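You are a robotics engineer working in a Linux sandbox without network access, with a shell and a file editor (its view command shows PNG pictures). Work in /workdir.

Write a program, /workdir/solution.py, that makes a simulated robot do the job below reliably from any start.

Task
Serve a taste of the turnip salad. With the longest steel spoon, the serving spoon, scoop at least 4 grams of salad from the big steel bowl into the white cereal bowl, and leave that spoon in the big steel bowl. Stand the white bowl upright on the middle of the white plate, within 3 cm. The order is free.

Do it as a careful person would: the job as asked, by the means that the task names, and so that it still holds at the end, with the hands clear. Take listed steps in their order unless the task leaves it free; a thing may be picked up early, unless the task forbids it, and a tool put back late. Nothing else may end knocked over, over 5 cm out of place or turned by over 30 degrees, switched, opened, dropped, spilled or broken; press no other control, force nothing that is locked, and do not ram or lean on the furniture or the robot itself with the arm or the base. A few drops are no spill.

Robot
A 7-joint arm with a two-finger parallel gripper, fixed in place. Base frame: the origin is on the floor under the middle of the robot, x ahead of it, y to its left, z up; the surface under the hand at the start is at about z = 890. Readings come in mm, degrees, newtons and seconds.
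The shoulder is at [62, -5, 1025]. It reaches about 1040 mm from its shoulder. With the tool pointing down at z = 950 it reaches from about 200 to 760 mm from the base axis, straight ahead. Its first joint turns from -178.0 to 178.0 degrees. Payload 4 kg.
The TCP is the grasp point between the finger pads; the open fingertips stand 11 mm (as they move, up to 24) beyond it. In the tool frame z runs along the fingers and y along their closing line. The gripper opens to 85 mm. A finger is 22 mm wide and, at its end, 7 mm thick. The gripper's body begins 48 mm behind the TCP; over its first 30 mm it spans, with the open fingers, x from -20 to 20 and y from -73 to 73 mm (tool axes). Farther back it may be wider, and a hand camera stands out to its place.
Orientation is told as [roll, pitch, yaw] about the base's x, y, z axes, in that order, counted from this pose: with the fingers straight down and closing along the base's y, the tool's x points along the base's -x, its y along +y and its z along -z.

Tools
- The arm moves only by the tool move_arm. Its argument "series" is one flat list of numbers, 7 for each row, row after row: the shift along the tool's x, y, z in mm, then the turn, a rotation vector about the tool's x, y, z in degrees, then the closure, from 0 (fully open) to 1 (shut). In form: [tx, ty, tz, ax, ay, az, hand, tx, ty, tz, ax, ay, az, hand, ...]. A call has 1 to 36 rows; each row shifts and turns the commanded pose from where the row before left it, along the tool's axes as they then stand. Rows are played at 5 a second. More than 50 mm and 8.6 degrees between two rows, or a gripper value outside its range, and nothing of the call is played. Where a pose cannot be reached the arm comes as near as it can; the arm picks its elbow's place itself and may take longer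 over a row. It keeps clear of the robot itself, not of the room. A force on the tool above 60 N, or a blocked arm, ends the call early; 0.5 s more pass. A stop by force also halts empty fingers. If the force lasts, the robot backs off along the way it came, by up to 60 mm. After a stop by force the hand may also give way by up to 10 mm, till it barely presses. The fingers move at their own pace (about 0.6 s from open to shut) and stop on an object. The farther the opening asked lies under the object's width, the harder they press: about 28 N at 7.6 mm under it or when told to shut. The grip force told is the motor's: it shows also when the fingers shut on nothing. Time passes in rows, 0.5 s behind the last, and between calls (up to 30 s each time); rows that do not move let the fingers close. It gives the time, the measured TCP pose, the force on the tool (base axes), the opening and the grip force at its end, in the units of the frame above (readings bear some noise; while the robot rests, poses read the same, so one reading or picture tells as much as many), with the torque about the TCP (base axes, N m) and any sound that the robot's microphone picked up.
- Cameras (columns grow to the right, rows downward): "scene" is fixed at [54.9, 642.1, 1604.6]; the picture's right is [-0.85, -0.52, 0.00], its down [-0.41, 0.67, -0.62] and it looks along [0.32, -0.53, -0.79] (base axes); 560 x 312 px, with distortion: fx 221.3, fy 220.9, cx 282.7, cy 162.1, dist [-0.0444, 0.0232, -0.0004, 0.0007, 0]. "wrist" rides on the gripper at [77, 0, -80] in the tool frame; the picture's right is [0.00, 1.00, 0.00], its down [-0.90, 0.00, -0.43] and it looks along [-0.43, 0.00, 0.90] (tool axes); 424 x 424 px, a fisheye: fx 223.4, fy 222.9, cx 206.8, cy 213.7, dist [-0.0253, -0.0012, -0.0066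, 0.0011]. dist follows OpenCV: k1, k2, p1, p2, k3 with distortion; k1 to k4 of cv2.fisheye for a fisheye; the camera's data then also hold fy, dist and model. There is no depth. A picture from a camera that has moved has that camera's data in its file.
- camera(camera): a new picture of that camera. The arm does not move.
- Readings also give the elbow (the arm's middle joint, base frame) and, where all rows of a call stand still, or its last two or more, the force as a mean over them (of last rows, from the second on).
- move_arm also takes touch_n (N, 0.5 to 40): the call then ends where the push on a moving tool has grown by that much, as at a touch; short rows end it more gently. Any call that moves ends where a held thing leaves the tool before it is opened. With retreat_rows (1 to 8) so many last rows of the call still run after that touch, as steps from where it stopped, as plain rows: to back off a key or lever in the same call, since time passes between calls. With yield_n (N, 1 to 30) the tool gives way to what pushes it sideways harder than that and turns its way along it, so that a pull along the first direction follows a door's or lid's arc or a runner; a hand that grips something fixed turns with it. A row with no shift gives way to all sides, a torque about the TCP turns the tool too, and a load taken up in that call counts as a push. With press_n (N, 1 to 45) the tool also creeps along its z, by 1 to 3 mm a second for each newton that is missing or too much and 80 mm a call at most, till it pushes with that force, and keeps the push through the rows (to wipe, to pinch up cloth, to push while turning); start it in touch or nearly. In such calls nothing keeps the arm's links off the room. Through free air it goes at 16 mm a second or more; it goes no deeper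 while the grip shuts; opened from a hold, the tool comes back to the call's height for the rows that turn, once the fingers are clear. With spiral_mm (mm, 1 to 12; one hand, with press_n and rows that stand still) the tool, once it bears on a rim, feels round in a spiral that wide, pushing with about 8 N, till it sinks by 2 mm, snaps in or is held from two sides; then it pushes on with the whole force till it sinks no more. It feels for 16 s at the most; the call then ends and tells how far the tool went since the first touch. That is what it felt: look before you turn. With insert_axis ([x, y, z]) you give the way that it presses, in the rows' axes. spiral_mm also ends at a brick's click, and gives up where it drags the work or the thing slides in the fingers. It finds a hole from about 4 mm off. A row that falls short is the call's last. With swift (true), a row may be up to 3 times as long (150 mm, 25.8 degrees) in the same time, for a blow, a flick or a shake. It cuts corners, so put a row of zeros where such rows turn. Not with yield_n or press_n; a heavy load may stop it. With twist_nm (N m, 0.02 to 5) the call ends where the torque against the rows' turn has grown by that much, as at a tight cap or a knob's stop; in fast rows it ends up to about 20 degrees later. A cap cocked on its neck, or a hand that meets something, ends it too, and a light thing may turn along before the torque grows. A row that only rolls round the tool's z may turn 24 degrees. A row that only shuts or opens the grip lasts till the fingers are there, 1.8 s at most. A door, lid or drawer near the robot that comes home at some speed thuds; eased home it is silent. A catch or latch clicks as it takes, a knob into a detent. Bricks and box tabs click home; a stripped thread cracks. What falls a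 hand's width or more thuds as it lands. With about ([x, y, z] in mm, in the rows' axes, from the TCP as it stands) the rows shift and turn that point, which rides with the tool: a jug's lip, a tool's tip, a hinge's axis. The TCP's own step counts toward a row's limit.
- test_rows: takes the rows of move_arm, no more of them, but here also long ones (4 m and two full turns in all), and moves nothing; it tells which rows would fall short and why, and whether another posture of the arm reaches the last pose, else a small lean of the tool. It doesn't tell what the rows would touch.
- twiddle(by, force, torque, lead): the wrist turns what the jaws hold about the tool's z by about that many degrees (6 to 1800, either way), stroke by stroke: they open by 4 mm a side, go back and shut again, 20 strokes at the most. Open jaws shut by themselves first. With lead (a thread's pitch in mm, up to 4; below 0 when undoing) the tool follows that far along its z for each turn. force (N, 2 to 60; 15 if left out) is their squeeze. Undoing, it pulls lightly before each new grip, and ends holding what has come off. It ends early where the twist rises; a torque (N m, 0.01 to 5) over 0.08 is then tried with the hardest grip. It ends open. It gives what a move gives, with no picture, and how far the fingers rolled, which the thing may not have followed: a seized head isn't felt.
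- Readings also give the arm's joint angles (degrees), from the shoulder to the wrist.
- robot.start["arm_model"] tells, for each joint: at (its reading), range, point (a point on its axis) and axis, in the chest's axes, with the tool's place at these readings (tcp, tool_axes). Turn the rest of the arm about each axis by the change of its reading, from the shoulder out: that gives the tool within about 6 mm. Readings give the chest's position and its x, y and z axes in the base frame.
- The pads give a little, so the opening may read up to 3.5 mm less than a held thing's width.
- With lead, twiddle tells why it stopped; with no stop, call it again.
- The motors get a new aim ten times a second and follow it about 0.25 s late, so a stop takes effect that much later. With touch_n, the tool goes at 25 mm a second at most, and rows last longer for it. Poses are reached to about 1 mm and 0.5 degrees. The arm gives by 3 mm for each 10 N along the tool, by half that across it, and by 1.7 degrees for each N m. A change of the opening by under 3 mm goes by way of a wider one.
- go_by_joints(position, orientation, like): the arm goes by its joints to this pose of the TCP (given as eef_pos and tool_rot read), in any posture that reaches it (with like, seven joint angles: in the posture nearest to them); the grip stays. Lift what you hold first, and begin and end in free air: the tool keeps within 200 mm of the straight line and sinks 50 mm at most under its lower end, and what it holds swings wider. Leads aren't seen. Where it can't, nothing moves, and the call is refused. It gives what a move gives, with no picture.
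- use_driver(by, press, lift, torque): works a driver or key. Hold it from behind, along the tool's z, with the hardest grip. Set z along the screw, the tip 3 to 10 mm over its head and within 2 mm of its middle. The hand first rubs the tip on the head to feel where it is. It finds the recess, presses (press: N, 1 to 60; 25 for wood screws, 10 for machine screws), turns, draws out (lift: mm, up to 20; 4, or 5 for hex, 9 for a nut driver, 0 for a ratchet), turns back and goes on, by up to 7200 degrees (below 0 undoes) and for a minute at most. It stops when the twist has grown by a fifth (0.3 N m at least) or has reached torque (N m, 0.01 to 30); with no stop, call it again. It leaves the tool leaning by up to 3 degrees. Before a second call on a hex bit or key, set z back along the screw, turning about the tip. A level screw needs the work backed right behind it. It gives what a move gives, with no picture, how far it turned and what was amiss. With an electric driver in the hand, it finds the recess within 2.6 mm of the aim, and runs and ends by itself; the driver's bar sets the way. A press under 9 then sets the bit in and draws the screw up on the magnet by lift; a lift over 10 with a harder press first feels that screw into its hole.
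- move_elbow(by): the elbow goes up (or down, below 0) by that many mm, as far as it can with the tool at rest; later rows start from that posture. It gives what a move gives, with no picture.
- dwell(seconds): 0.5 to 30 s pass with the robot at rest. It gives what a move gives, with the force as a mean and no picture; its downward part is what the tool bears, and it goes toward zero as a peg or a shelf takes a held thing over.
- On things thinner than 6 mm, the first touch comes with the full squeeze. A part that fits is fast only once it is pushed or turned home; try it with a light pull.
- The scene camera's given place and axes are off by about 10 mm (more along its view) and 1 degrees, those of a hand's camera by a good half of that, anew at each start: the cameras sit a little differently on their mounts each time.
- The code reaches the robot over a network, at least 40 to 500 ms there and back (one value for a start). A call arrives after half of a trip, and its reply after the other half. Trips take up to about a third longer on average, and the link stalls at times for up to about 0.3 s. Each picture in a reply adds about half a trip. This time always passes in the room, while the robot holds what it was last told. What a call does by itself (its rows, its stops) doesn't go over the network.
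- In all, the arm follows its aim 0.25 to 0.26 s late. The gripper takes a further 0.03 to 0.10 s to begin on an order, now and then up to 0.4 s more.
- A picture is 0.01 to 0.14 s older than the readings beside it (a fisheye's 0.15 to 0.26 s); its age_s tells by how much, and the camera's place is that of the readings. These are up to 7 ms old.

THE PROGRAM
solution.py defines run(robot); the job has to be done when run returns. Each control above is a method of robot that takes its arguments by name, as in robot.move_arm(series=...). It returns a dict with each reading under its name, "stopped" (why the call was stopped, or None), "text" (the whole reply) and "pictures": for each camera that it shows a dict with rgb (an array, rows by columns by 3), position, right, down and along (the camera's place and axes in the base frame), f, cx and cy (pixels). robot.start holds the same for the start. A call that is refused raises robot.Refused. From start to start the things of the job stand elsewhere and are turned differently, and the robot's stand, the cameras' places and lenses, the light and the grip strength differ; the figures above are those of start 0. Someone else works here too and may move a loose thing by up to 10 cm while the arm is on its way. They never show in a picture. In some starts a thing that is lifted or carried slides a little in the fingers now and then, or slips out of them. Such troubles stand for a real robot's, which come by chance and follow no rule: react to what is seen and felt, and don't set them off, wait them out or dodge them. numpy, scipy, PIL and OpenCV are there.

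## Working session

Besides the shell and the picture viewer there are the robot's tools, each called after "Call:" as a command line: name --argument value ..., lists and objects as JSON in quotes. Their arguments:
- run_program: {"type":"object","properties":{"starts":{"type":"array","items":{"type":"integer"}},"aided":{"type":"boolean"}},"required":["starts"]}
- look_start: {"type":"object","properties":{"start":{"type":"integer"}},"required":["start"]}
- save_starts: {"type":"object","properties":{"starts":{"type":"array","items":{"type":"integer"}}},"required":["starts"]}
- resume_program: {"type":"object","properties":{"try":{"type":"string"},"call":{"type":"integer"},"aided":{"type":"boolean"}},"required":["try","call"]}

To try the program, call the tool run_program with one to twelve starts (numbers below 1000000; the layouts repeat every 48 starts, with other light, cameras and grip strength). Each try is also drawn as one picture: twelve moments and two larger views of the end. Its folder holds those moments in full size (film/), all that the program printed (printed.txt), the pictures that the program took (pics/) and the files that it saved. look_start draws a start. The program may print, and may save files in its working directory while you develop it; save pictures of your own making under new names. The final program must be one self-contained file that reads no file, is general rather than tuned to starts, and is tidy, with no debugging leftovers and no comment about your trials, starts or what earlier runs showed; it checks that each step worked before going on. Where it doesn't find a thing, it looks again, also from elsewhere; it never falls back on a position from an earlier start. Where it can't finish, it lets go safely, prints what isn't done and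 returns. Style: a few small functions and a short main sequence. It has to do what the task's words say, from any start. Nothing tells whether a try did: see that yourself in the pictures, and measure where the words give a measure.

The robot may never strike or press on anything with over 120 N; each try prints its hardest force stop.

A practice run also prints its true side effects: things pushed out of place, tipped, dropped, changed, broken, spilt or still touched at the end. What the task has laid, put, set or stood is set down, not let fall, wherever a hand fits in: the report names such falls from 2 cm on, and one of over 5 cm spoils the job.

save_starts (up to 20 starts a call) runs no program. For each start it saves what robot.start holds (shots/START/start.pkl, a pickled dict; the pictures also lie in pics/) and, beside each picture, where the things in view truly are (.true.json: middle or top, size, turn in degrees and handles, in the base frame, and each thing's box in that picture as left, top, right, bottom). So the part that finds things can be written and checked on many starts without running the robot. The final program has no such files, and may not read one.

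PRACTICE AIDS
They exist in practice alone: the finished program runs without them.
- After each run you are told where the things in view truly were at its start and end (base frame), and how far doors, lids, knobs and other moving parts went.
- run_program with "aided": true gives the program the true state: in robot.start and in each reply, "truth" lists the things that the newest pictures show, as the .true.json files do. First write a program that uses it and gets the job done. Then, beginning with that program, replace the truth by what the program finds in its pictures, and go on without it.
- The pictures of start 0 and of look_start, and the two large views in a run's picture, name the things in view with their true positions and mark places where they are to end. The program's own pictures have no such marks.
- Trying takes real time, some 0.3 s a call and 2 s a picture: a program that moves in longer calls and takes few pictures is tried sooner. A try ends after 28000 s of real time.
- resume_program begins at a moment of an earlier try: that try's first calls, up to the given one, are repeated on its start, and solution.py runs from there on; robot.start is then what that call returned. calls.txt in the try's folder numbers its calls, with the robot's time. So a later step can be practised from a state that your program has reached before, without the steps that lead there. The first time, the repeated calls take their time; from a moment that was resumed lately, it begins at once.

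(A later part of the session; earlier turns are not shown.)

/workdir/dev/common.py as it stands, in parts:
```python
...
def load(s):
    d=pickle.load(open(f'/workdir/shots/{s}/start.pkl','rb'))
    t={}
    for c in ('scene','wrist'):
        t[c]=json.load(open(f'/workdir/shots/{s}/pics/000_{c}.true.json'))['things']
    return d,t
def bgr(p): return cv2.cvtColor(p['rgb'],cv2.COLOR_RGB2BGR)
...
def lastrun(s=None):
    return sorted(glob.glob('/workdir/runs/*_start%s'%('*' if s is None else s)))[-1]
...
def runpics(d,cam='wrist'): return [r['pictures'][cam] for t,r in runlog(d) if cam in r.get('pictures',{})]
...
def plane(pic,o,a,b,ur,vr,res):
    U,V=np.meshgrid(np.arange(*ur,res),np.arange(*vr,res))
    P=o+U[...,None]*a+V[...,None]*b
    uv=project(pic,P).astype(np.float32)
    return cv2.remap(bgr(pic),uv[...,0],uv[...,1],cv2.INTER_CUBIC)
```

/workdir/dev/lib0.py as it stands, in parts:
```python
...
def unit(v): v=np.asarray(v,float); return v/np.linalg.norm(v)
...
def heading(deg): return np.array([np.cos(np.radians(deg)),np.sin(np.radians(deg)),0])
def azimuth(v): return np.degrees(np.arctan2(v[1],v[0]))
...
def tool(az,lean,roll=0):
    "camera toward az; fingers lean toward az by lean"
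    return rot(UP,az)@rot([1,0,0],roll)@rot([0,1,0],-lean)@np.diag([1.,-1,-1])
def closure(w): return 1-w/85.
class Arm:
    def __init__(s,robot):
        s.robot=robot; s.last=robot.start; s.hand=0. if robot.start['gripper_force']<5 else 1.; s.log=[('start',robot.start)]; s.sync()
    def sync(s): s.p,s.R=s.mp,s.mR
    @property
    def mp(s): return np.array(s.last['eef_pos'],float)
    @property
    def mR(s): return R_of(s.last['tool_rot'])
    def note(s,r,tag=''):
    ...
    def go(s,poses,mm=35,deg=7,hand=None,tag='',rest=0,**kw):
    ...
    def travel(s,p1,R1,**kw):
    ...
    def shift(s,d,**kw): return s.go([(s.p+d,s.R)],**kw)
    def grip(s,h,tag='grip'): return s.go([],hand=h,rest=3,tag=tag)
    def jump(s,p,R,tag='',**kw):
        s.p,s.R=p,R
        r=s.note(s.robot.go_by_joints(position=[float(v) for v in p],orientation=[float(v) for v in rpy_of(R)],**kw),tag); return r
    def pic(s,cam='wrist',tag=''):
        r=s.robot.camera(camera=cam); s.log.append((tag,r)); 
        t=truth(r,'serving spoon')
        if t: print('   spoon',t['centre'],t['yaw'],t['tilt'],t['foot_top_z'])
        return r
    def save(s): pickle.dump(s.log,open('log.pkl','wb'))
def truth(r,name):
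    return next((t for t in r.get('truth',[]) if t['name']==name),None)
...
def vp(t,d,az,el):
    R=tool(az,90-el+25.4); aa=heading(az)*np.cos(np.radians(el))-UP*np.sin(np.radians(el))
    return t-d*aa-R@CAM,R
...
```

View /workdir/dev/out/a.png

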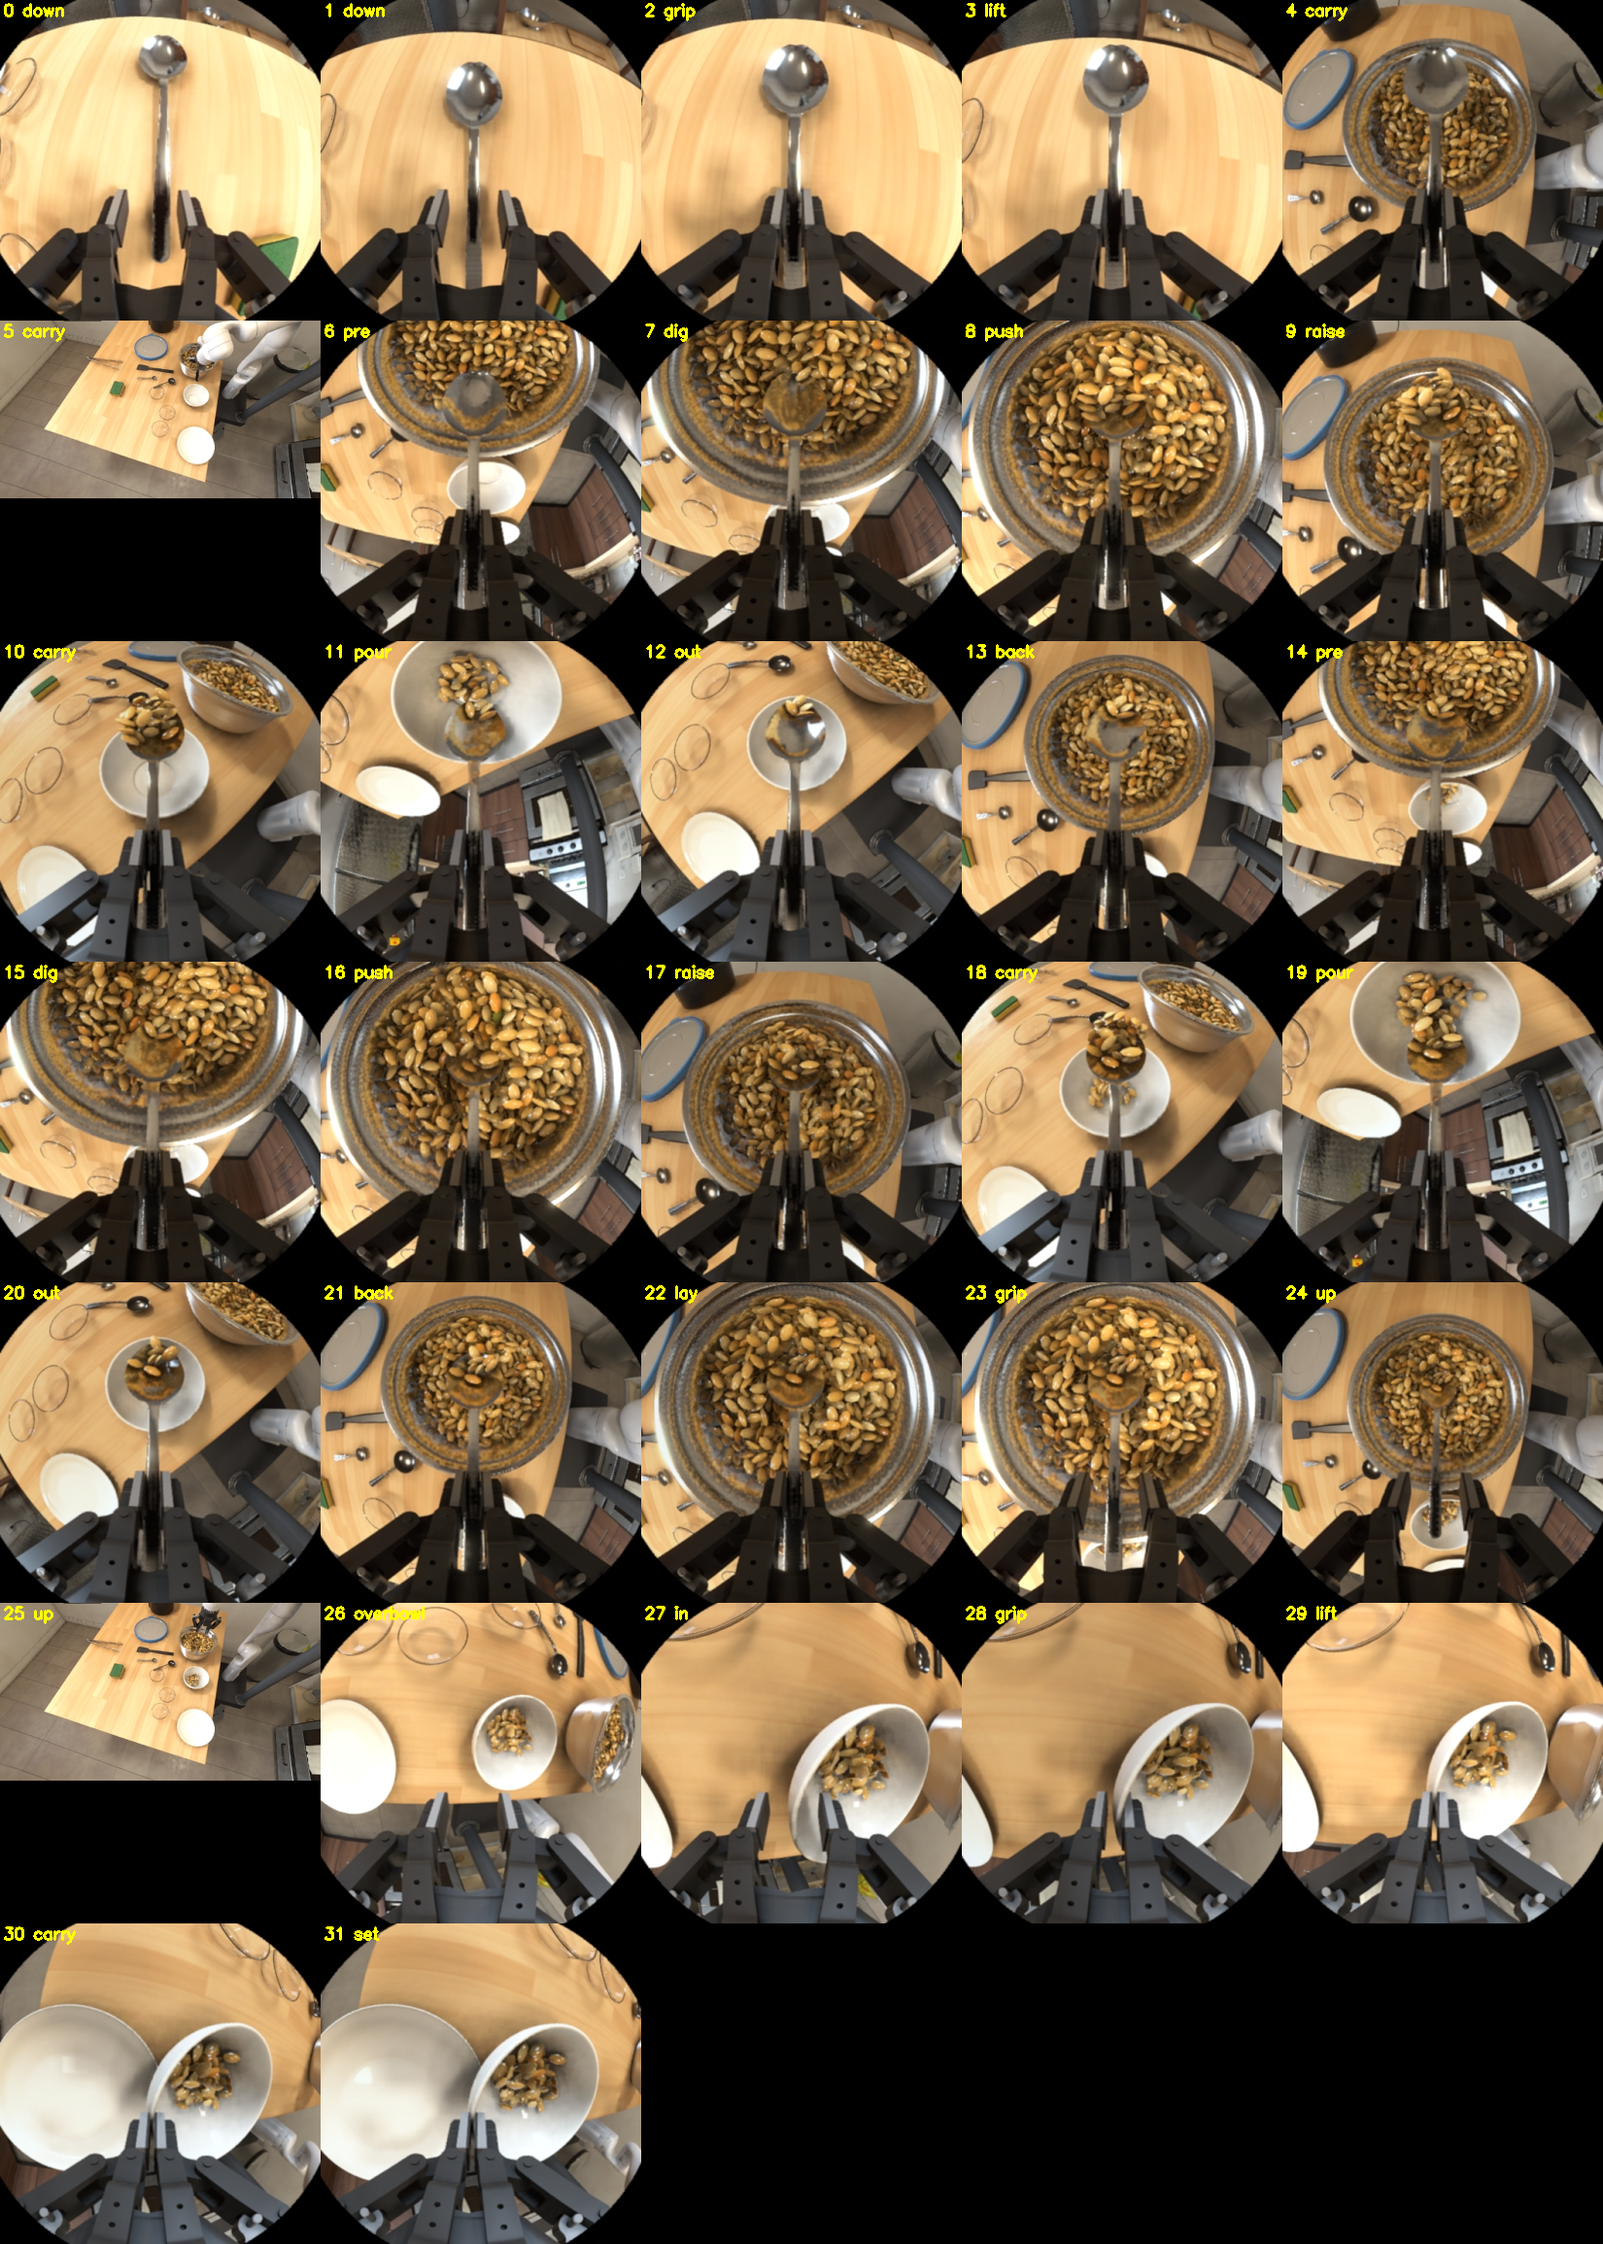

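```bash
cd /workdir/dev; sed -i "s/        if t: print('   spoon'/        if t and s.verbose: print('   spoon'/; s/^class Arm:/class Arm:\n    verbose=True/" lib0.py
cat > e3.py <<'E'
def run(robot):
    a=Arm(robot); a.verbose=False
    def B(): 
        t=truth(a.last,'cereal bowl'); print('      bowl',t['centre'],t['tilt']); return np.array(t['centre'])*[1,1,0]+UP*890
    try:
        a.jump(np.array([420,300,1150.]),tool(40,25),like=[40,10,0,80,0,65,0],tag='home')
        a.pic('scene')
        for tilt,depth in [(20,25),(28,25),(35,25),(12,25),(28,35),(20,15)]:
            wb=B(); az=azimuth(wb-SH)
            R=tool(az,0,-tilt); out=heading(az+90)
            rim=wb+out*73+UP*68
            print('== tilt',tilt,'depth',depth)
            a.travel(rim-R[:,2]*60,R,hand=closure(36),tag='over')
            a.go([(rim+R[:,2]*(depth-24),R)],mm=15,tag='in'); B()
            a.grip(1); B()
            a.shift(UP*15,mm=5,tag='lift'); B()
            a.shift(UP*25,mm=5,tag='lift',rest=10); B(); a.pic()
            a.shift(-UP*45,mm=4,touch_n=4,tag='set'); B()
            a.grip(closure(36)); B()
            a.shift(-R[:,2]*60,tag='off')
        wb=B(); az=azimuth(wb-SH)
        a.travel(*vp(wb+UP*30,300,az-80,50),hand=0)
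        a.travel(*vp(wb+UP*30,230,az-80,15),hand=0); a.pic()
    finally: a.save()
E
cat lib0.py e3.py > ../solution.py
```

```text
(no output)
```

Call:
run_program --starts '[23]' --aided true

```text
start 23: the program ran to its end; ended at 120 s after 59 calls; force stops 0; side effects: none; picture: runs/008_start23/film.png
truly, at the start (base frame, mm): serving spoon middle [670.0, 430.0, 901.0], turned 98.0 degrees; steel salad bowl middle [368.0, 28.0, 953.0], turned 90.0 degrees; cereal bowl middle [266.0, 288.0, 924.0], turned 102.0 degrees; side plate middle [290.0, 540.0, 900.0], turned 90.0 degrees; small glass prep bowl middle [453.0, 420.0, 913.0], turned 90.0 degrees
truly, at the end (base frame, mm): serving spoon middle [670.0, 430.0, 901.0], turned 98.0 degrees; steel salad bowl middle [368.0, 28.0, 953.0], turned 90.0 degrees; cereal bowl middle [283.0, 273.0, 924.0], turned 101.0 degrees; side plate middle [290.0, 540.0, 900.0], turned 90.0 degrees; small glass prep bowl middle [453.0, 420.0, 913.0], turned 90.0 degrees; small glass prep bowl middle [464.0, 523.0, 913.0], turned 130.0 degrees; measuring tablespoon middle [532.0, 213.0, 900.0], turned 38.0 degrees; small glass prep bowl middle [549.0, 311.0, 913.0], turned 170.0 degrees
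2, 0.06, -0.01] op 11.8 35.7 q [76, 23, -10, 105, 29, 71, -46]  
      bowl [282.0, 276.0, 937.0] 9
lift t 85.9 [221.4, 321.0, 962.4] err [-0.3 -0.6 -0.9] 0.3 F [0.5, 0.4, -2.9] op 11.8 35.8 q [76, 22, -10, 104, 29, 74, -46]  
      bowl [282.0, 275.0, 951.0] 10
lift t 89.7 [221.1, 320.6, 987.3] err [-0.6 -1.  -1. ] 0.3 F [-0.01, -0.14, -3.23] op 11.8 35.8 q [76, 20, -10, 101, 28, 77, -44]  
      bowl [282.0, 275.0, 976.0] 10
set t 93.3 [220.8, 321.7, 942.6] err [-0.9  0.1 -0.7] 0.4 F [0.2, 0.8, -3.1] op 11.8 36.3 q [76, 24, -10, 105, 29, 71, -48]  
      bowl [281.0, 276.0, 932.0] 10
grip t 95.0 [220.2, 321.4, 943.4] err [-1.5 -0.2  0.1] 0.2 F [0.14, -0.12, -0.35] op 36.2 0.0 q [76, 24, -10, 105, 29, 71, -48]  
      bowl [284.0, 274.0, 924.0] 0
off t 96.2 [196.4, 339.6, 996.5] err [-2.7  1.1  0.2] 0.3 F [0.3, 0.5, -0.4] op 36.2 0.1 q [79, 21, -12, 97, 27, 81, -46]  
      bowl [284.0, 274.0, 924.0] 0
== tilt 20 depth 15
over t 97.4 [210.0, 332.2, 1014.6] err [-0.8 -0.   0.2] 0.2 F [1.0, -0.5, 0.2] op 36.2 0.1 q [72, 16, -11, 97, 21, 78, -37]  
in t 99.1 [224.0, 321.0, 965.9] err [-0.5 -0.4 -0.6] 0.1 F [0.6, -0.4, 1.1] op 36.2 0.1 q [70, 18, -11, 104, 22, 69, -39]  
      bowl [284.0, 274.0, 924.0] 0
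grip t 100.8 [223.9, 321.2, 966.0] err [-0.6 -0.2 -0.5] 0.3 F [-0.28, 0.19, -0.02] op 5.6 34.6 q [70, 18, -11, 104, 22, 69, -38]  
      bowl [284.0, 274.0, 925.0] 1
lift t 102.2 [223.5, 321.7, 981.4] err [-1.   0.3 -0.1] 0.2 F [-0.2, -0.6, -3.4] op 5.6 34.1 q [70, 18, -11, 102, 22, 72, -38]  
      bowl [284.0, 274.0, 941.0] 2
lift t 106.0 [222.4, 320.4, 1005.7] err [-2.1 -1.  -0.8] 0.2 F [0.12, -0.26, -3.34] op 5.6 34.2 q [70, 16, -11, 100, 21, 76, -36]  
      bowl [282.0, 273.0, 965.0] 1
set t 109.8 [222.6, 321.4, 965.7] err [-1.9  0.   4.2] 0.2 F [0.6, -0.2, -2.3] op 5.6 34.1 q [70, 19, -11, 104, 23, 69, -39] stopped in row 12: the force on the tool changed b 
      bowl [283.0, 274.0, 925.0] 2
grip t 111.5 [223.6, 322.0, 965.6] err [ 1.   0.6 -0.1] 0.1 F [0.03, 0.01, -0.37] op 36.0 0.2 q [70, 19, -11, 104, 23, 69, -39]  
      bowl [283.0, 273.0, 924.0] 0
off t 112.6 [207.0, 335.0, 1022.5] err [0.5 0.8 0.4] 0.2 F [-0.5, 0.0, 0.5] op 36.0 0.1 q [71, 16, -12, 96, 21, 80, -38]  
      bowl [283.0, 273.0, 924.0] 0
 t 117.2 [150.0, 346.2, 1044.9] err [ 0.7  0.6 -1.6] 0.4 F [0.6, 0.0, 0.7] op 85.3 0.1 q [103, 38, -8, 89, 43, 109, -148]  
 t 119.4 [171.1, 335.7, 920.1] err [2.  0.9 1.9] 0.4 F [-0.1, -0.1, 0.7] op 85.3 0.1 q [124, 74, 26, 89, 37, 100, -149]
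```

```bash
cd /workdir/dev; grep -v -E '^(over|off|in) ' ../runs/008*/printed.txt | sed -E 's/ q \[.*\]//; s/err \[[^]]*\] [0-9.]*//' | paste - - | cut -c1-150 | head -34;  python3 -c "
from common import *
from lib0 import *
P=runpics(lastrun()); p=P[-1]
c=np.array([283,273,890.]); d=unit((c-p['position'])*[1,1,0]); a=np.cross(d,UP)
im=plane(p,c,a,-UP,(-100,100),(-100,20),.2)
for u in range(0,1000,50): cv2.line(im,(u,0),(u,600),(255,0,0),1)
for v in range(0,600,50): cv2.line(im,(0,v),(1000,v),(255,0,0),1)
cv2.imwrite('out/a.png',np.hstack([im,cv2.resize(bgr(P[-2]),(600,600))]))
"
```

```text
home t 6.2 [419.4, 300.1, 1150.0]  F [0.4, 0.0, -0.1] op 85.2 0.0  	      bowl [266.0, 288.0, 924.0] 0
== tilt 20 depth 25	      bowl [266.0, 288.0, 924.0] 0
grip t 13.7 [207.8, 329.5, 954.4]  F [-0.06, -0.04, 0.06] op 11.9 35.5  	      bowl [269.0, 286.0, 925.0] 1
lift t 16.0 [206.0, 329.4, 970.9]  F [-0.6, -0.5, -3.5] op 11.9 35.8  	      bowl [268.0, 286.0, 942.0] 1
lift t 20.5 [206.9, 328.8, 996.7]  F [-0.04, 0.01, -3.38] op 11.9 35.8  	      bowl [269.0, 285.0, 968.0] 1
set t 24.0 [205.0, 330.2, 953.3]  F [0.1, 0.7, -1.0] op 11.9 36.0  	      bowl [267.0, 286.0, 925.0] 2
grip t 25.6 [205.1, 329.9, 952.2]  F [0.1, 0.09, -0.1] op 36.5 0.0  	      bowl [268.0, 286.0, 924.0] 0
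      bowl [268.0, 286.0, 924.0] 0	== tilt 28 depth 25
      bowl [268.0, 286.0, 924.0] 0	grip t 32.5 [209.2, 328.8, 957.7]  F [-0.01, 0.12, -0.14] op 12.0 35.7  
      bowl [274.0, 283.0, 939.0] 9	lift t 34.6 [208.6, 327.7, 971.7]  F [-0.4, 0.0, -2.8] op 12.0 35.4  
      bowl [273.0, 282.0, 953.0] 9	lift t 38.4 [208.8, 328.5, 996.9]  F [-0.07, 0.0, -3.08] op 12.0 36.0  
      bowl [273.0, 282.0, 979.0] 10	set t 42.0 [207.0, 328.1, 950.9]  F [-0.7, 0.6, -2.6] op 12.0 35.9  
      bowl [272.0, 282.0, 933.0] 10	grip t 43.5 [207.1, 328.1, 951.2]  F [0.11, -0.19, -0.48] op 36.0 0.0  
      bowl [275.0, 281.0, 924.0] 0	      bowl [275.0, 281.0, 924.0] 0
== tilt 35 depth 25	      bowl [275.0, 281.0, 924.0] 0
grip t 49.9 [214.9, 325.6, 956.3]  F [0.0, 0.03, -0.2] op 12.0 35.9  	      bowl [280.0, 277.0, 946.0] 16
lift t 51.2 [215.1, 326.2, 972.9]  F [0.0, -0.6, -2.8] op 12.0 35.6  	      bowl [280.0, 277.0, 964.0] 16
lift t 55.0 [215.9, 325.7, 998.8]  F [-0.02, 0.23, -3.22] op 12.0 35.5  	      bowl [281.0, 277.0, 990.0] 16
set t 58.5 [216.0, 324.8, 951.4]  F [0.3, -0.6, -3.8] op 12.0 35.6  	      bowl [281.0, 276.0, 942.0] 16
grip t 60.1 [216.3, 325.0, 952.1]  F [0.27, -0.24, -0.47] op 35.7 0.0  	      bowl [282.0, 276.0, 924.0] 0
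      bowl [282.0, 276.0, 924.0] 0	== tilt 12 depth 25
      bowl [282.0, 276.0, 924.0] 0	grip t 67.1 [223.5, 321.1, 955.8]  F [0.7, -0.51, 0.51] op 12.5 35.7  
      bowl [281.0, 276.0, 924.0] 0	lift t 68.7 [223.5, 322.4, 971.4]  F [0.1, 1.2, -3.3] op 11.9 35.8  
      bowl [280.0, 278.0, 932.0] 6	lift t 72.5 [222.5, 321.7, 995.0]  F [0.0, -0.03, -3.34] op 11.9 36.2  
      bowl [279.0, 278.0, 956.0] 6	set t 75.5 [223.1, 322.4, 966.6]  F [0.5, 0.2, -4.2] op 11.9 35.9 stopped in row 9: the force on the tool changed b
      bowl [279.0, 278.0, 928.0] 6	grip t 77.1 [223.1, 322.5, 966.6]  F [0.12, -0.12, -0.34] op 36.7 0.0  
      bowl [276.0, 281.0, 924.0] 0	      bowl [276.0, 281.0, 924.0] 0
== tilt 28 depth 35	      bowl [276.0, 281.0, 924.0] 0
grip t 83.7 [221.9, 322.0, 949.0]  F [-0.02, 0.06, -0.01] op 11.8 35.7  	      bowl [282.0, 276.0, 937.0] 9
lift t 85.9 [221.4, 321.0, 962.4]  F [0.5, 0.4, -2.9] op 11.8 35.8  	      bowl [282.0, 275.0, 951.0] 10
lift t 89.7 [221.1, 320.6, 987.3]  F [-0.01, -0.14, -3.23] op 11.8 35.8  	      bowl [282.0, 275.0, 976.0] 10
set t 93.3 [220.8, 321.7, 942.6]  F [0.2, 0.8, -3.1] op 11.8 36.3  	      bowl [281.0, 276.0, 932.0] 10
grip t 95.0 [220.2, 321.4, 943.4]  F [0.14, -0.12, -0.35] op 36.2 0.0  	      bowl [284.0, 274.0, 924.0] 0
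      bowl [284.0, 274.0, 924.0] 0	== tilt 20 depth 15
```

View /workdir/dev/out/a.png

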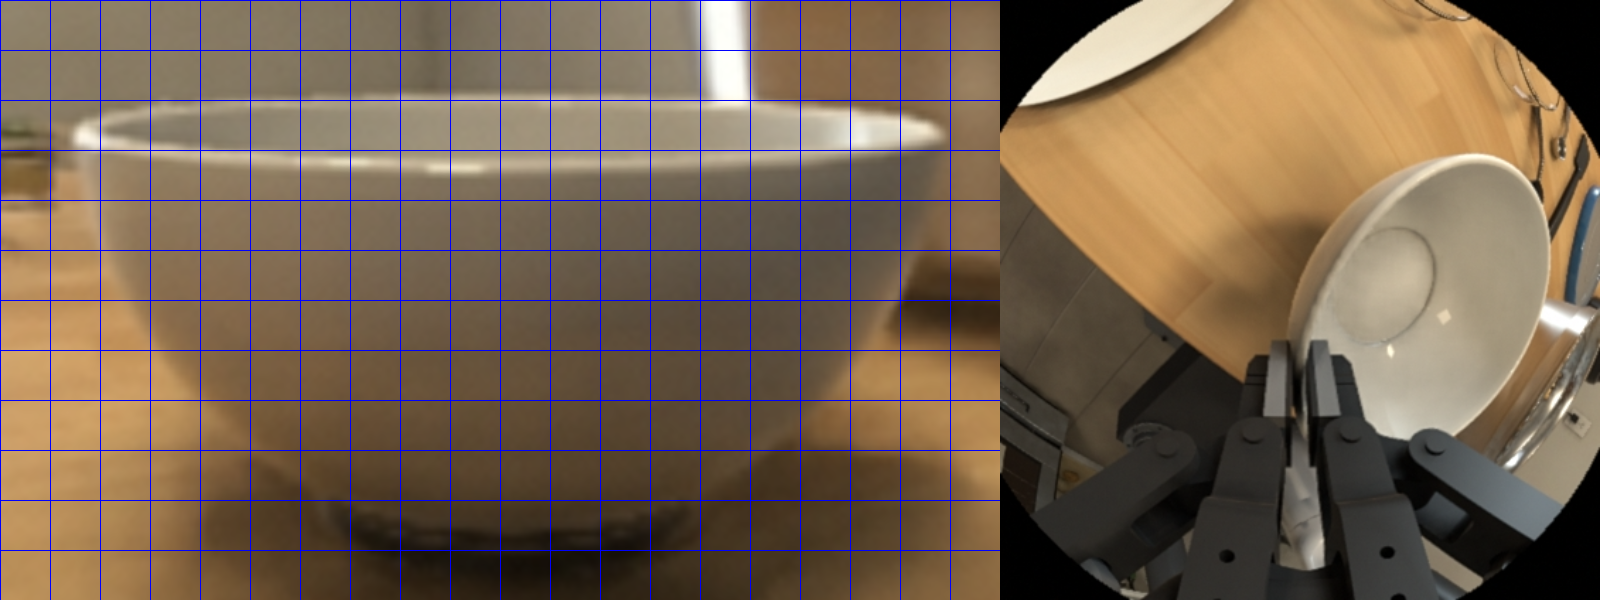

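```bash
cd /workdir/dev; cat > e4.py <<'E'
def reach(p,R):
    w=p-309.5*R[:,2]-SH; d=np.linalg.norm(w)
    if d>724: return False
    a=np.arccos((421**2+d*d-314.4**2)/(2*421*d)); u=w/d; n=unit(UP-u*u[2])
    el=421*(u*np.cos(a)+n*np.sin(a)); return np.degrees(np.arccos(unit(w-el)@R[:,2]))<113
def gpose(c,yaw,s,flip,lean,roll,w=34):
    R=tool(yaw+180*flip,lean,roll)
    return c+heading(yaw)*s+UP*(11*abs(R[2,0])+(w/2+7)*abs(R[2,1]))-22.7*R[:,2],R
def plan(c,yaw):
    best=None
    for flip in (0,1):
        for s in (-20,-10,0,15,30):
            for lean in range(0,60,5):
                for roll in range(-30,31,3):
                    cost=abs(roll)*2+abs(lean-(0 if flip else 35))*.5+abs(s+10)*.3+flip*30+(30 if not flip and lean<25 else 0)
                    if best and cost>best[0]: continue
                    p,R=gpose(c,yaw,s,flip,lean,roll)
                    if reach(p+UP*30,R): best=(cost,s,flip,lean,roll)
    return best
def run(robot):
    a=Arm(robot); a.verbose=False
    def rel(name):
        t=truth(a.last,name)
        print('      REL',name[:6],np.round(a.mR.T@(np.array(t['centre'])-a.mp)),'z',t['centre'][2],'tilt',t['tilt'],'op',a.last['opening'],a.last['gripper_force'],'Fz',a.last.get('mean force',a.last['force'])[2])
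    try:
        a.jump(SH*[1,1,0]+heading(azimuth(np.array(truth(a.last,'serving spoon')['centre'])-SH))*480+UP*1150,tool(azimuth(np.array(truth(a.last,'serving spoon')['centre'])-SH),25),like=[40,10,0,80,0,65,0],tag='home')
        for k in range(3):
            sp=truth(a.last,'serving spoon'); c=np.array(sp['centre']); c[2]=890; yaw=sp['yaw']
            b=plan(c,yaw); print('PLAN',c,yaw,b)
            g,R=gpose(c,yaw,*b[1:])
            a.travel(g+UP*30-R[:,2]*40,R,hand=closure(34),tag='over')
            a.go([(g+UP*30,R)],tag='down',rest=8)
            if np.linalg.norm(np.array(truth(a.last,'serving spoon')['centre'])[:2]-c[:2])<3: break
        a.go([(g+UP*6,R)],tag='down')
        a.go([(g-UP*8,R)],mm=2,touch_n=3,tag='touch')
        a.shift(UP*2.5,tag='up')
        a.grip(1); rel('serving spoon'); p0=a.p
        a.shift(UP*25,mm=10,tag='lift'); rel('serving spoon')
        p1=a.p; inn=-heading(azimuth(a.p-SH))
        for d in (UP*50+inn*40,UP*70+inn*60,inn*70,inn*70,-inn*140,-UP*70-inn*60,-UP*50-inn*40):
            a.shift(d,mm=25,tag='wave',rest=3); rel('serving spoon')
        a.go([(p0+UP*1,R)],mm=4,touch_n=3,tag='set'); a.grip(closure(34)); a.shift(-R[:,2]*40+UP*30+inn*20)
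        a.travel(SH*[1,1,0]+heading(azimuth(a.p-SH))*480+UP*1150,tool(azimuth(a.p-SH),25))
        for k in range(3):
            wb=np.array(truth(a.last,'cereal bowl')['centre'])*[1,1,0]+UP*890; az=azimuth(wb-SH)
            R=tool(az,0,-19); rim=wb+heading(az+90)*73+UP*68
            a.travel(rim-R[:,2]*90,R,hand=closure(40),tag='over')
            a.go([(rim-R[:,2]*40,R)],mm=15,tag='in',rest=8)
            if np.linalg.norm(np.array(truth(a.last,'cereal bowl')['centre'])[:2]-wb[:2])<3: break
        a.go([(rim+R[:,2]*10,R)],mm=15,tag='in')
        a.grip(1); rel('cereal bowl'); p0=a.p
        for d in (UP*15,UP*20,heading(az+90)*50,-heading(az+90)*50,heading(az+90)*50,-heading(az+90)*50):
            a.shift(d,mm=10,tag='wave',rest=4); rel('cereal bowl')
        a.go([(p0,R)],mm=4,touch_n=4,tag='set'); a.grip(closure(40)); a.shift(-R[:,2]*60)
    finally: a.save()
E
cat lib0.py e4.py > ../solution.py; python3 -c "
from common import *
exec(open('../solution.py').read())
for s in range(48):
    d,t=load(s); sp=[x for x in t['wrist']+t['scene'] if x['name']=='serving spoon'][0]
    c=np.array(sp['centre']); c[2]=890; print(s,plan(c,sp['yaw'])[1:],end=' | ')
"
```

```text
0 (-10, 0, 55, 0) | 1 (-10, 1, 30, 0) | 2 (-10, 1, 40, 0) | 3 (-10, 1, 25, 0) | 4 (-10, 1, 35, 0) | 5 (-10, 1, 20, 0) | 6 (-10, 1, 40, -12) | 7 (-10, 1, 50, -9) | 8 (-10, 1, 10, -21) | 9 (-10, 0, 40, 0) | 10 (-10, 1, 40, 0) | 11 (-10, 1, 30, -18) | 12 (-10, 0, 55, 0) | 13 (0, 1, 55, -3) | 14 (-10, 0, 35, 0) | 15 (-10, 1, 20, 0) | 16 (-10, 1, 40, 0) | 17 (-10, 0, 35, 0) | 18 (-10, 0, 35, 0) | 19 (-10, 0, 35, 0) | 20 (-10, 0, 35, 0) | 21 (-10, 1, 35, 0) | 22 (-10, 0, 35, 0) | 23 (-10, 0, 35, 0) | 24 (-10, 1, 35, 0) | 25 (-10, 1, 45, 0) | 26 (-10, 1, 25, 0) | 27 (-10, 1, 35, 0) | 28 (-10, 0, 35, 0) | 29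 (-10, 0, 35, 15) | 30 (-10, 1, 45, 0) | 31 (-10, 1, 30, 0) | 32 (-10, 0, 35, 0) | 33 (-10, 1, 35, 0) | 34 (-10, 0, 35, 0) | 35 (-10, 0, 35, 0) | 36 (-10, 1, 25, 0) | 37 (-10, 1, 50, 0) | 38 (-10, 0, 35, 0) | 39 (-10, 0, 35, 0) | 40 (-10, 1, 40, -27) | 41 (-10, 1, 35, 0) | 42 (-10, 1, 25, 0) | 43 (-10, 0, 35, 0) | 44 (-10, 1, 30, 0) | 45 (-10, 1, 50, 0) | 46 (-10, 1, 45, 0) | 47 (-10, 1, 50, 0) | 
```

Call:
run_program --starts '[1,2,4,7,11,13,17,18,25,29,37,40]' --aided true

```text
start 1: the program ran to its end; ended at 82 s after 34 calls; force stops 0; side effects: none; picture: runs/009_start1/film.png
truly, at the start (base frame, mm): serving spoon middle [653.0, 568.0, 901.0], turned -102.0 degrees; steel salad bowl middle [318.0, 10.0, 953.0], turned -154.0 degrees; cereal bowl middle [272.0, 330.0, 924.0], turned -161.0 degrees; side plate middle [263.0, 618.0, 900.0], turned 18.0 degrees; measuring tablespoon middle [532.0, 263.0, 900.0], turned 38.0 degrees; small glass prep bowl middle [549.0, 361.0, 913.0], turned 170.0 degrees; black spatula middle [628.0, 158.0, 896.0], turned 6.0 degrees; measuring teaspoon middle [659.0, 248.0, 897.0], turned 15.0 degrees; small glass prep bowl middle [453.0, 470.0, 913.0], turned 90.0 degrees
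truly, at the end (base frame, mm): serving spoon middle [674.0, 469.0, 901.0], turned -76.0 degrees; steel salad bowl middle [318.0, 10.0, 953.0], turned -154.0 degrees; cereal bowl middle [274.0, 328.0, 924.0], turned -162.0 degrees; side plate middle [263.0, 618.0, 900.0], turned 18.0 degrees; small glass prep bowl middle [453.0, 470.0, 913.0], turned 90.0 degrees; small glass prep bowl middle [464.0, 573.0, 913.0], turned 130.0 degrees; measuring tablespoon middle [532.0, 263.0, 900.0], turned 38.0 degrees; small glass prep bowl middle [549.0, 361.0, 913.0], turned 170.0 degrees
t 44.8 [670.0, 471.9, 923.1] err [ 0.  -0.1  0. ] 0.0 F [0.16, 0.0, -0.03] op 34.3 0.1 q [26, 62, -15, 33, -6, 69, 51]  
 t 46.3 [650.3, 442.5, 989.8] err [-1.3 -0.5  0.4] 0.1 F [-0.1, 0.4, 0.3] op 34.3 0.1 q [24, 54, -16, 38, -6, 72, 50]  
 t 50.0 [443.3, 285.9, 1150.2] err [-0.9  0.5  0.2] 0.2 F [-0.3, 0.1, -0.8] op 34.3 0.1 q [30, 5, -7, 88, 0, 62, 0]  
over t 53.2 [185.5, 384.0, 1042.1] err [ 0.2 -0.3 -1. ] 0.3 F [0.1, 0.0, 0.3] op 40.0 0.0 q [68, 21, -23, 87, 24, 85, -38]  
in t 56.4 [198.9, 375.5, 993.3] err [-0.2 -0.2 -2.5] 0.2 F [-0.04, -0.26, -0.21] op 40.0 0.1 q [67, 22, -22, 94, 25, 77, -39]  
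in t 58.7 [212.3, 365.6, 947.6] err [-0.6 -1.4 -0.9] 0.2 F [-0.3, 0.0, 0.0] op 40.0 0.0 q [66, 24, -21, 100, 27, 68, -41]  
grip t 60.5 [212.1, 365.6, 946.9] err [-0.8 -1.4 -1.6] 0.4 F [0.08, -0.04, -0.27] op 10.6 34.9 q [65, 24, -21, 100, 27, 68, -40]  
      REL cereal [-0. 61. 45.] z 924.0 tilt 0 op 10.6 34.9 Fz -0.27
wave t 62.5 [211.8, 366.6, 962.9] err [-1.1 -0.4 -0.6] 0.3 F [0.14, -0.34, -3.15] op 10.6 34.5 q [65, 23, -22, 99, 26, 71, -39]  
      REL cereal [-1. 61. 48.] z 937.0 tilt 0 op 10.6 34.5 Fz -3.15
wave t 64.4 [212.0, 365.4, 982.5] err [-0.9 -1.6 -1. ] 0.3 F [-0.17, -0.09, -3.1] op 10.6 35.0 q [65, 22, -22, 97, 26, 74, -38]  
      REL cereal [ 0. 61. 48.] z 957.0 tilt 0 op 10.6 35.0 Fz -3.1
wave t 67.0 [169.6, 393.4, 983.5] err [-0.9 -0.2 -0. ] 0.3 F [-0.14, -0.1, -3.12] op 10.6 34.9 q [71, 25, -23, 92, 26, 77, -43]  
      REL cereal [-0. 62. 48.] z 958.0 tilt 0 op 10.6 34.9 Fz -3.12
wave t 70.0 [212.4, 367.3, 984.5] err [-0.5  0.3  1. ] 0.1 F [0.1, -0.02, -3.26] op 10.6 35.0 q [65, 22, -22, 96, 26, 74, -38]  
      REL cereal [-0. 62. 48.] z 959.0 tilt 1 op 10.6 35.0 Fz -3.26
wave t 72.8 [168.2, 394.0, 982.8] err [-2.3  0.4 -0.7] 0.1 F [-0.4, 0.03, -3.15] op 10.6 34.8 q [71, 25, -23, 92, 26, 78, -44]  
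      REL cereal [ 0. 61. 49.] z 957.0 tilt 1 op 10.6 34.8 Fz -3.15
wave t 75.6 [211.4, 366.5, 982.9] err [-1.5 -0.5 -0.6] 0.1 F [-0.03, -0.27, -3.36] op 10.6 34.7 q [65, 22, -22, 96, 26, 74, -38]  
      REL cereal [-0. 61. 49.] z 957.0 tilt 1 op 10.6 34.7 Fz -3.36
set t 78.2 [211.5, 367.5, 949.6] err [-1.4  0.5  1.1] 0.4 F [1.7, 0.7, 0.1] op 10.6 35.1 q [66, 24, -21, 100, 28, 69, -41]  
grip t 80.3 [211.0, 367.4, 949.6] err [-1.9  0.4  1.1] 0.4 F [-0.13, -0.16, -0.49] op 40.2 0.1 q [66, 24, -21, 100, 28, 69, -41]  
 t 81.6 [195.3, 376.9, 1005.3] err [-1.1 -0.5  0. ] 0.1 F [-0.4, 0.4, -0.6] op 40.2 0.1 q [67, 22, -22, 92, 25, 79, -38]

start 2: the program ran to its end; ended at 82 s after 34 calls; force stops 0; side effects: none; picture: runs/009_start2/film.png
truly, at the start (base frame, mm): serving spoon middle [700.0, 486.0, 901.0], turned 167.0 degrees; steel salad bowl middle [368.0, 28.0, 953.0], turned 90.0 degrees; cereal bowl middle [243.0, 269.0, 924.0], turned 28.0 degrees; side plate middle [257.0, 559.0, 900.0], turned -168.0 degrees; measuring tablespoon middle [532.0, 213.0, 900.0], turned 38.0 degrees; small glass prep bowl middle [549.0, 311.0, 913.0], turned 170.0 degrees; black spatula middle [628.0, 108.0, 896.0], turned 6.0 degrees; small glass prep bowl middle [453.0, 420.0, 913.0], turned 90.0 degrees; measuring teaspoon middle [659.0, 198.0, 897.0], turned 15.0 degrees
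truly, at the end (base frame, mm): serving spoon middle [701.0, 486.0, 901.0], turned 167.0 degrees; steel salad bowl middle [368.0, 28.0, 953.0], turned 90.0 degrees; cereal bowl middle [320.0, 224.0, 924.0], turned 39.0 degrees; side plate middle [257.0, 559.0, 900.0], turned -168.0 degrees; small glass prep bowl middle [453.0, 420.0, 913.0], turned 90.0 degrees; measuring tablespoon middle [532.0, 213.0, 900.0], turned 38.0 degrees; small glass prep bowl middle [549.0, 311.0, 913.0], turned 170.0 degrees; small glass prep bowl middle [464.0, 523.0, 913.0], turned 130.0 degrees; measuring teaspoon middle [659.0, 198.0, 897.0], turned 15.0 degrees; black spatula middle [628.0, 108.0, 896.0], turned 6.0 degrees
.1] op 34.3 0.2 q [37, 4, -1, 88, 0, 62, 1]  
over t 49.3 [158.8, 324.2, 1042.9] err [ 1.2 -1.2 -0.2] 0.3 F [0.4, -0.6, 0.8] op 40.0 0.1 q [70, 13, -22, 97, 20, 83, -40]  
in t 52.4 [172.1, 315.9, 995.4] err [ 0.9 -0.5 -0.4] 0.3 F [0.18, 0.03, -0.19] op 40.0 0.0 q [68, 14, -21, 104, 22, 74, -41]  
over t 53.9 [250.2, 303.6, 1043.9] err [ 1.4 -1.8  0.8] 0.2 F [-0.5, 1.3, 0.3] op 40.0 0.0 q [60, 14, -16, 94, 20, 83, -37]  
in t 57.1 [261.6, 292.1, 995.1] err [ 1.8 -1.3 -0.7] 0.1 F [-0.03, 0.11, 0.11] op 40.0 0.1 q [58, 16, -15, 102, 21, 74, -38]  
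in t 58.6 [272.7, 280.2, 947.9] err [ 1.9 -1.2 -0.6] 0.1 F [-0.6, -1.0, -0.1] op 40.0 0.0 q [59, 18, -12, 108, 23, 65, -39]  
grip t 60.9 [272.6, 280.6, 948.1] err [ 1.8 -0.8 -0.4] 0.5 F [-0.21, -0.09, -0.04] op 11.9 33.2 q [58, 18, -12, 108, 22, 65, -39]  
      REL cereal [-1. 61. 45.] z 925.0 tilt 0 op 11.9 33.2 Fz -0.04
wave t 63.6 [272.1, 279.8, 963.4] err [ 1.3 -1.6 -0.1] 0.3 F [0.0, -0.08, -3.11] op 11.9 32.4 q [58, 17, -12, 106, 22, 68, -38]  
      REL cereal [-0. 61. 45.] z 941.0 tilt 0 op 11.9 32.4 Fz -3.11
wave t 65.5 [272.6, 278.7, 982.8] err [ 1.8 -2.7 -0.7] 0.3 F [0.11, -0.07, -2.8] op 11.9 32.7 q [58, 16, -12, 104, 22, 71, -37]  
      REL cereal [-1. 61. 44.] z 961.0 tilt 0 op 11.9 32.7 Fz -2.8
wave t 68.2 [237.5, 317.3, 982.5] err [ 0.5 -0.9 -1. ] 0.1 F [0.06, -0.23, -3.05] op 11.9 33.2 q [64, 19, -14, 100, 21, 74, -43]  
      REL cereal [-0. 61. 45.] z 960.0 tilt 0 op 11.9 33.2 Fz -3.05
wave t 71.0 [272.1, 280.9, 983.1] err [ 1.3 -0.5 -0.4] 0.1 F [0.07, 0.12, -3.28] op 11.9 33.0 q [58, 16, -12, 104, 21, 71, -36]  
      REL cereal [-0. 62. 44.] z 961.0 tilt 0 op 11.9 33.0 Fz -3.28
wave t 73.7 [237.6, 316.4, 982.5] err [ 0.6 -1.8 -1. ] 0.1 F [-0.32, 0.19, -3.21] op 11.9 32.9 q [63, 19, -14, 100, 21, 74, -43]  
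      REL cereal [-0. 61. 45.] z 960.0 tilt 0 op 11.9 32.9 Fz -3.21
wave t 76.4 [271.2, 281.1, 982.4] err [ 0.4 -0.3 -1.1] 0.1 F [0.06, 0.14, -3.15] op 11.9 32.5 q [58, 16, -13, 104, 21, 71, -37]  
      REL cereal [ 0. 61. 48.] z 957.0 tilt 1 op 11.9 32.5 Fz -3.15
set t 79.2 [271.6, 280.2, 951.0] err [ 0.8 -1.2  2.5] 0.2 F [-0.4, 0.4, -2.6] op 11.3 32.3 q [58, 18, -12, 108, 23, 66, -39] stopped in row 9: the force on the tool changed by 
grip t 80.7 [271.5, 280.3, 951.0] err [-0.1  0.1  0. ] 0.0 F [-0.11, -0.14, -0.51] op 40.5 0.0 q [58, 18, -12, 108, 23, 66, -39]  
 t 82.1 [258.2, 295.6, 1009.4] err [-0.2  1.   1.7] 0.1 F [-0.4, -0.4, -0.1] op 40.5 0.2 q [60, 15, -14, 100, 21, 76, -38]

start 4: the program ran to its end; ended at 81 s after 34 calls; force stops 0; side effects: none; picture: runs/009_start4/film.png
truly, at the start (base frame, mm): serving spoon middle [750.0, 521.0, 901.0], turned -149.0 degrees; steel salad bowl middle [336.0, 6.0, 953.0], turned -92.0 degrees; cereal bowl middle [316.0, 256.0, 924.0], turned -171.0 degrees; side plate middle [265.0, 592.0, 900.0], turned 95.0 degrees
truly, at the end (base frame, mm): serving spoon middle [750.0, 521.0, 901.0], turned -149.0 degrees; steel salad bowl middle [336.0, 6.0, 953.0], turned -92.0 degrees; cereal bowl middle [298.0, 321.0, 924.0], turned -168.0 degrees; side plate middle [265.0, 592.0, 900.0], turned 95.0 degrees; small glass prep bowl middle [453.0, 420.0, 913.0], turned 90.0 degrees; small glass prep bowl middle [464.0, 523.0, 913.0], turned 130.0 degrees; small glass prep bowl middle [549.0, 311.0, 913.0], turned 170.0 degrees; measuring tablespoon middle [532.0, 213.0, 900.0], turned 38.0 degrees
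 F [-0.4, 1.4, -0.3] op 34.3 0.1 q [35, 4, -3, 89, 1, 62, 0]  
over t 47.9 [240.4, 330.0, 1039.5] err [-2.3  2.7 -3.6] 0.6 F [-1.0, 0.2, 0.2] op 40.2 0.0 q [65, 17, -14, 92, 20, 83, -37]  
in t 51.1 [252.5, 318.7, 992.8] err [-1.9  2.7 -3. ] 0.5 F [0.06, -0.2, -0.19] op 40.2 0.1 q [63, 18, -13, 99, 22, 74, -38]  
over t 52.7 [212.9, 385.3, 1039.4] err [-1.   3.6 -3.7] 0.4 F [-0.3, -0.2, 0.4] op 40.2 0.1 q [70, 22, -17, 85, 23, 85, -36]  
in t 56.0 [225.7, 375.4, 992.3] err [-1.4  3.2 -3.5] 0.4 F [0.03, 0.0, -0.1] op 40.2 0.0 q [68, 23, -16, 92, 24, 77, -37]  
in t 57.6 [239.4, 365.3, 945.4] err [-1.   2.6 -3.1] 0.4 F [0.1, 0.5, -0.2] op 40.2 0.0 q [66, 25, -15, 98, 26, 68, -38]  
grip t 59.4 [239.0, 365.3, 945.8] err [-1.4  2.6 -2.7] 0.5 F [-0.19, -0.69, 0.05] op 11.5 31.7 q [66, 25, -15, 98, 25, 68, -38]  
      REL cereal [ 1. 61. 44.] z 924.0 tilt 0 op 11.5 31.7 Fz 0.05
wave t 61.5 [239.2, 365.7, 960.5] err [-1.2  3.  -3. ] 0.3 F [0.13, -0.06, -3.25] op 11.5 31.8 q [66, 24, -15, 97, 25, 70, -37]  
      REL cereal [-1. 61. 45.] z 938.0 tilt 0 op 11.5 31.8 Fz -3.25
wave t 63.5 [239.3, 365.4, 980.8] err [-1.1  2.7 -2.7] 0.5 F [0.18, 0.07, -2.98] op 10.2 31.8 q [66, 23, -16, 95, 24, 74, -36]  
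      REL cereal [-1. 61. 46.] z 958.0 tilt 3 op 10.2 31.8 Fz -2.98
wave t 66.2 [198.4, 395.2, 979.8] err [-1.4  3.3 -3.7] 0.5 F [-0.02, 0.07, -3.44] op 10.2 31.9 q [72, 26, -17, 91, 24, 77, -41]  
      REL cereal [-1. 61. 46.] z 957.0 tilt 3 op 10.2 31.9 Fz -3.44
wave t 69.0 [239.1, 365.6, 980.1] err [-1.3  2.9 -3.4] 0.5 F [0.23, -0.09, -3.34] op 10.2 31.7 q [66, 23, -16, 95, 24, 74, -36]  
      REL cereal [-1. 61. 46.] z 957.0 tilt 3 op 10.2 31.7 Fz -3.34
wave t 71.8 [199.1, 395.6, 980.0] err [-0.7  3.7 -3.5] 0.5 F [-0.14, -0.07, -3.34] op 10.2 31.7 q [72, 26, -17, 90, 24, 77, -41]  
      REL cereal [-1. 61. 46.] z 957.0 tilt 3 op 10.2 31.7 Fz -3.34
wave t 74.7 [239.4, 365.3, 980.4] err [-1.   2.6 -3.1] 0.5 F [0.04, -0.44, -3.04] op 10.2 32.0 q [66, 23, -16, 95, 24, 74, -36]  
      REL cereal [-1. 61. 46.] z 957.0 tilt 3 op 10.2 32.0 Fz -3.04
set t 77.6 [239.6, 366.0, 948.2] err [-0.8  3.3 -0.3] 0.6 F [0.6, 0.3, -2.0] op 10.2 31.9 q [66, 25, -15, 98, 26, 69, -38] stopped in row 9: the force on the tool changed by 
grip t 79.2 [239.7, 365.9, 948.5] err [ 0.1 -0.1  0.3] 0.2 F [-0.05, 0.22, -0.26] op 39.9 0.1 q [66, 25, -15, 98, 26, 69, -38]  
 t 80.4 [222.9, 375.9, 1004.5] err [-0.8 -1.5 -0.4] 0.2 F [0.7, 0.2, -1.5] op 39.9 0.1 q [68, 22, -16, 91, 24, 78, -37]

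start 7: the program ran to its end; ended at 71 s after 32 calls; force stops 0; side effects: none; picture: runs/009_start7/film.png
truly, at the start (base frame, mm): serving spoon middle [698.0, 524.0, 901.0], turned -78.0 degrees; steel salad bowl middle [368.0, 28.0, 953.0], turned 90.0 degrees; cereal bowl middle [275.0, 281.0, 924.0], turned 45.0 degrees; side plate middle [279.0, 623.0, 900.0], turned -92.0 degrees; measuring tablespoon middle [532.0, 213.0, 900.0], turned 38.0 degrees
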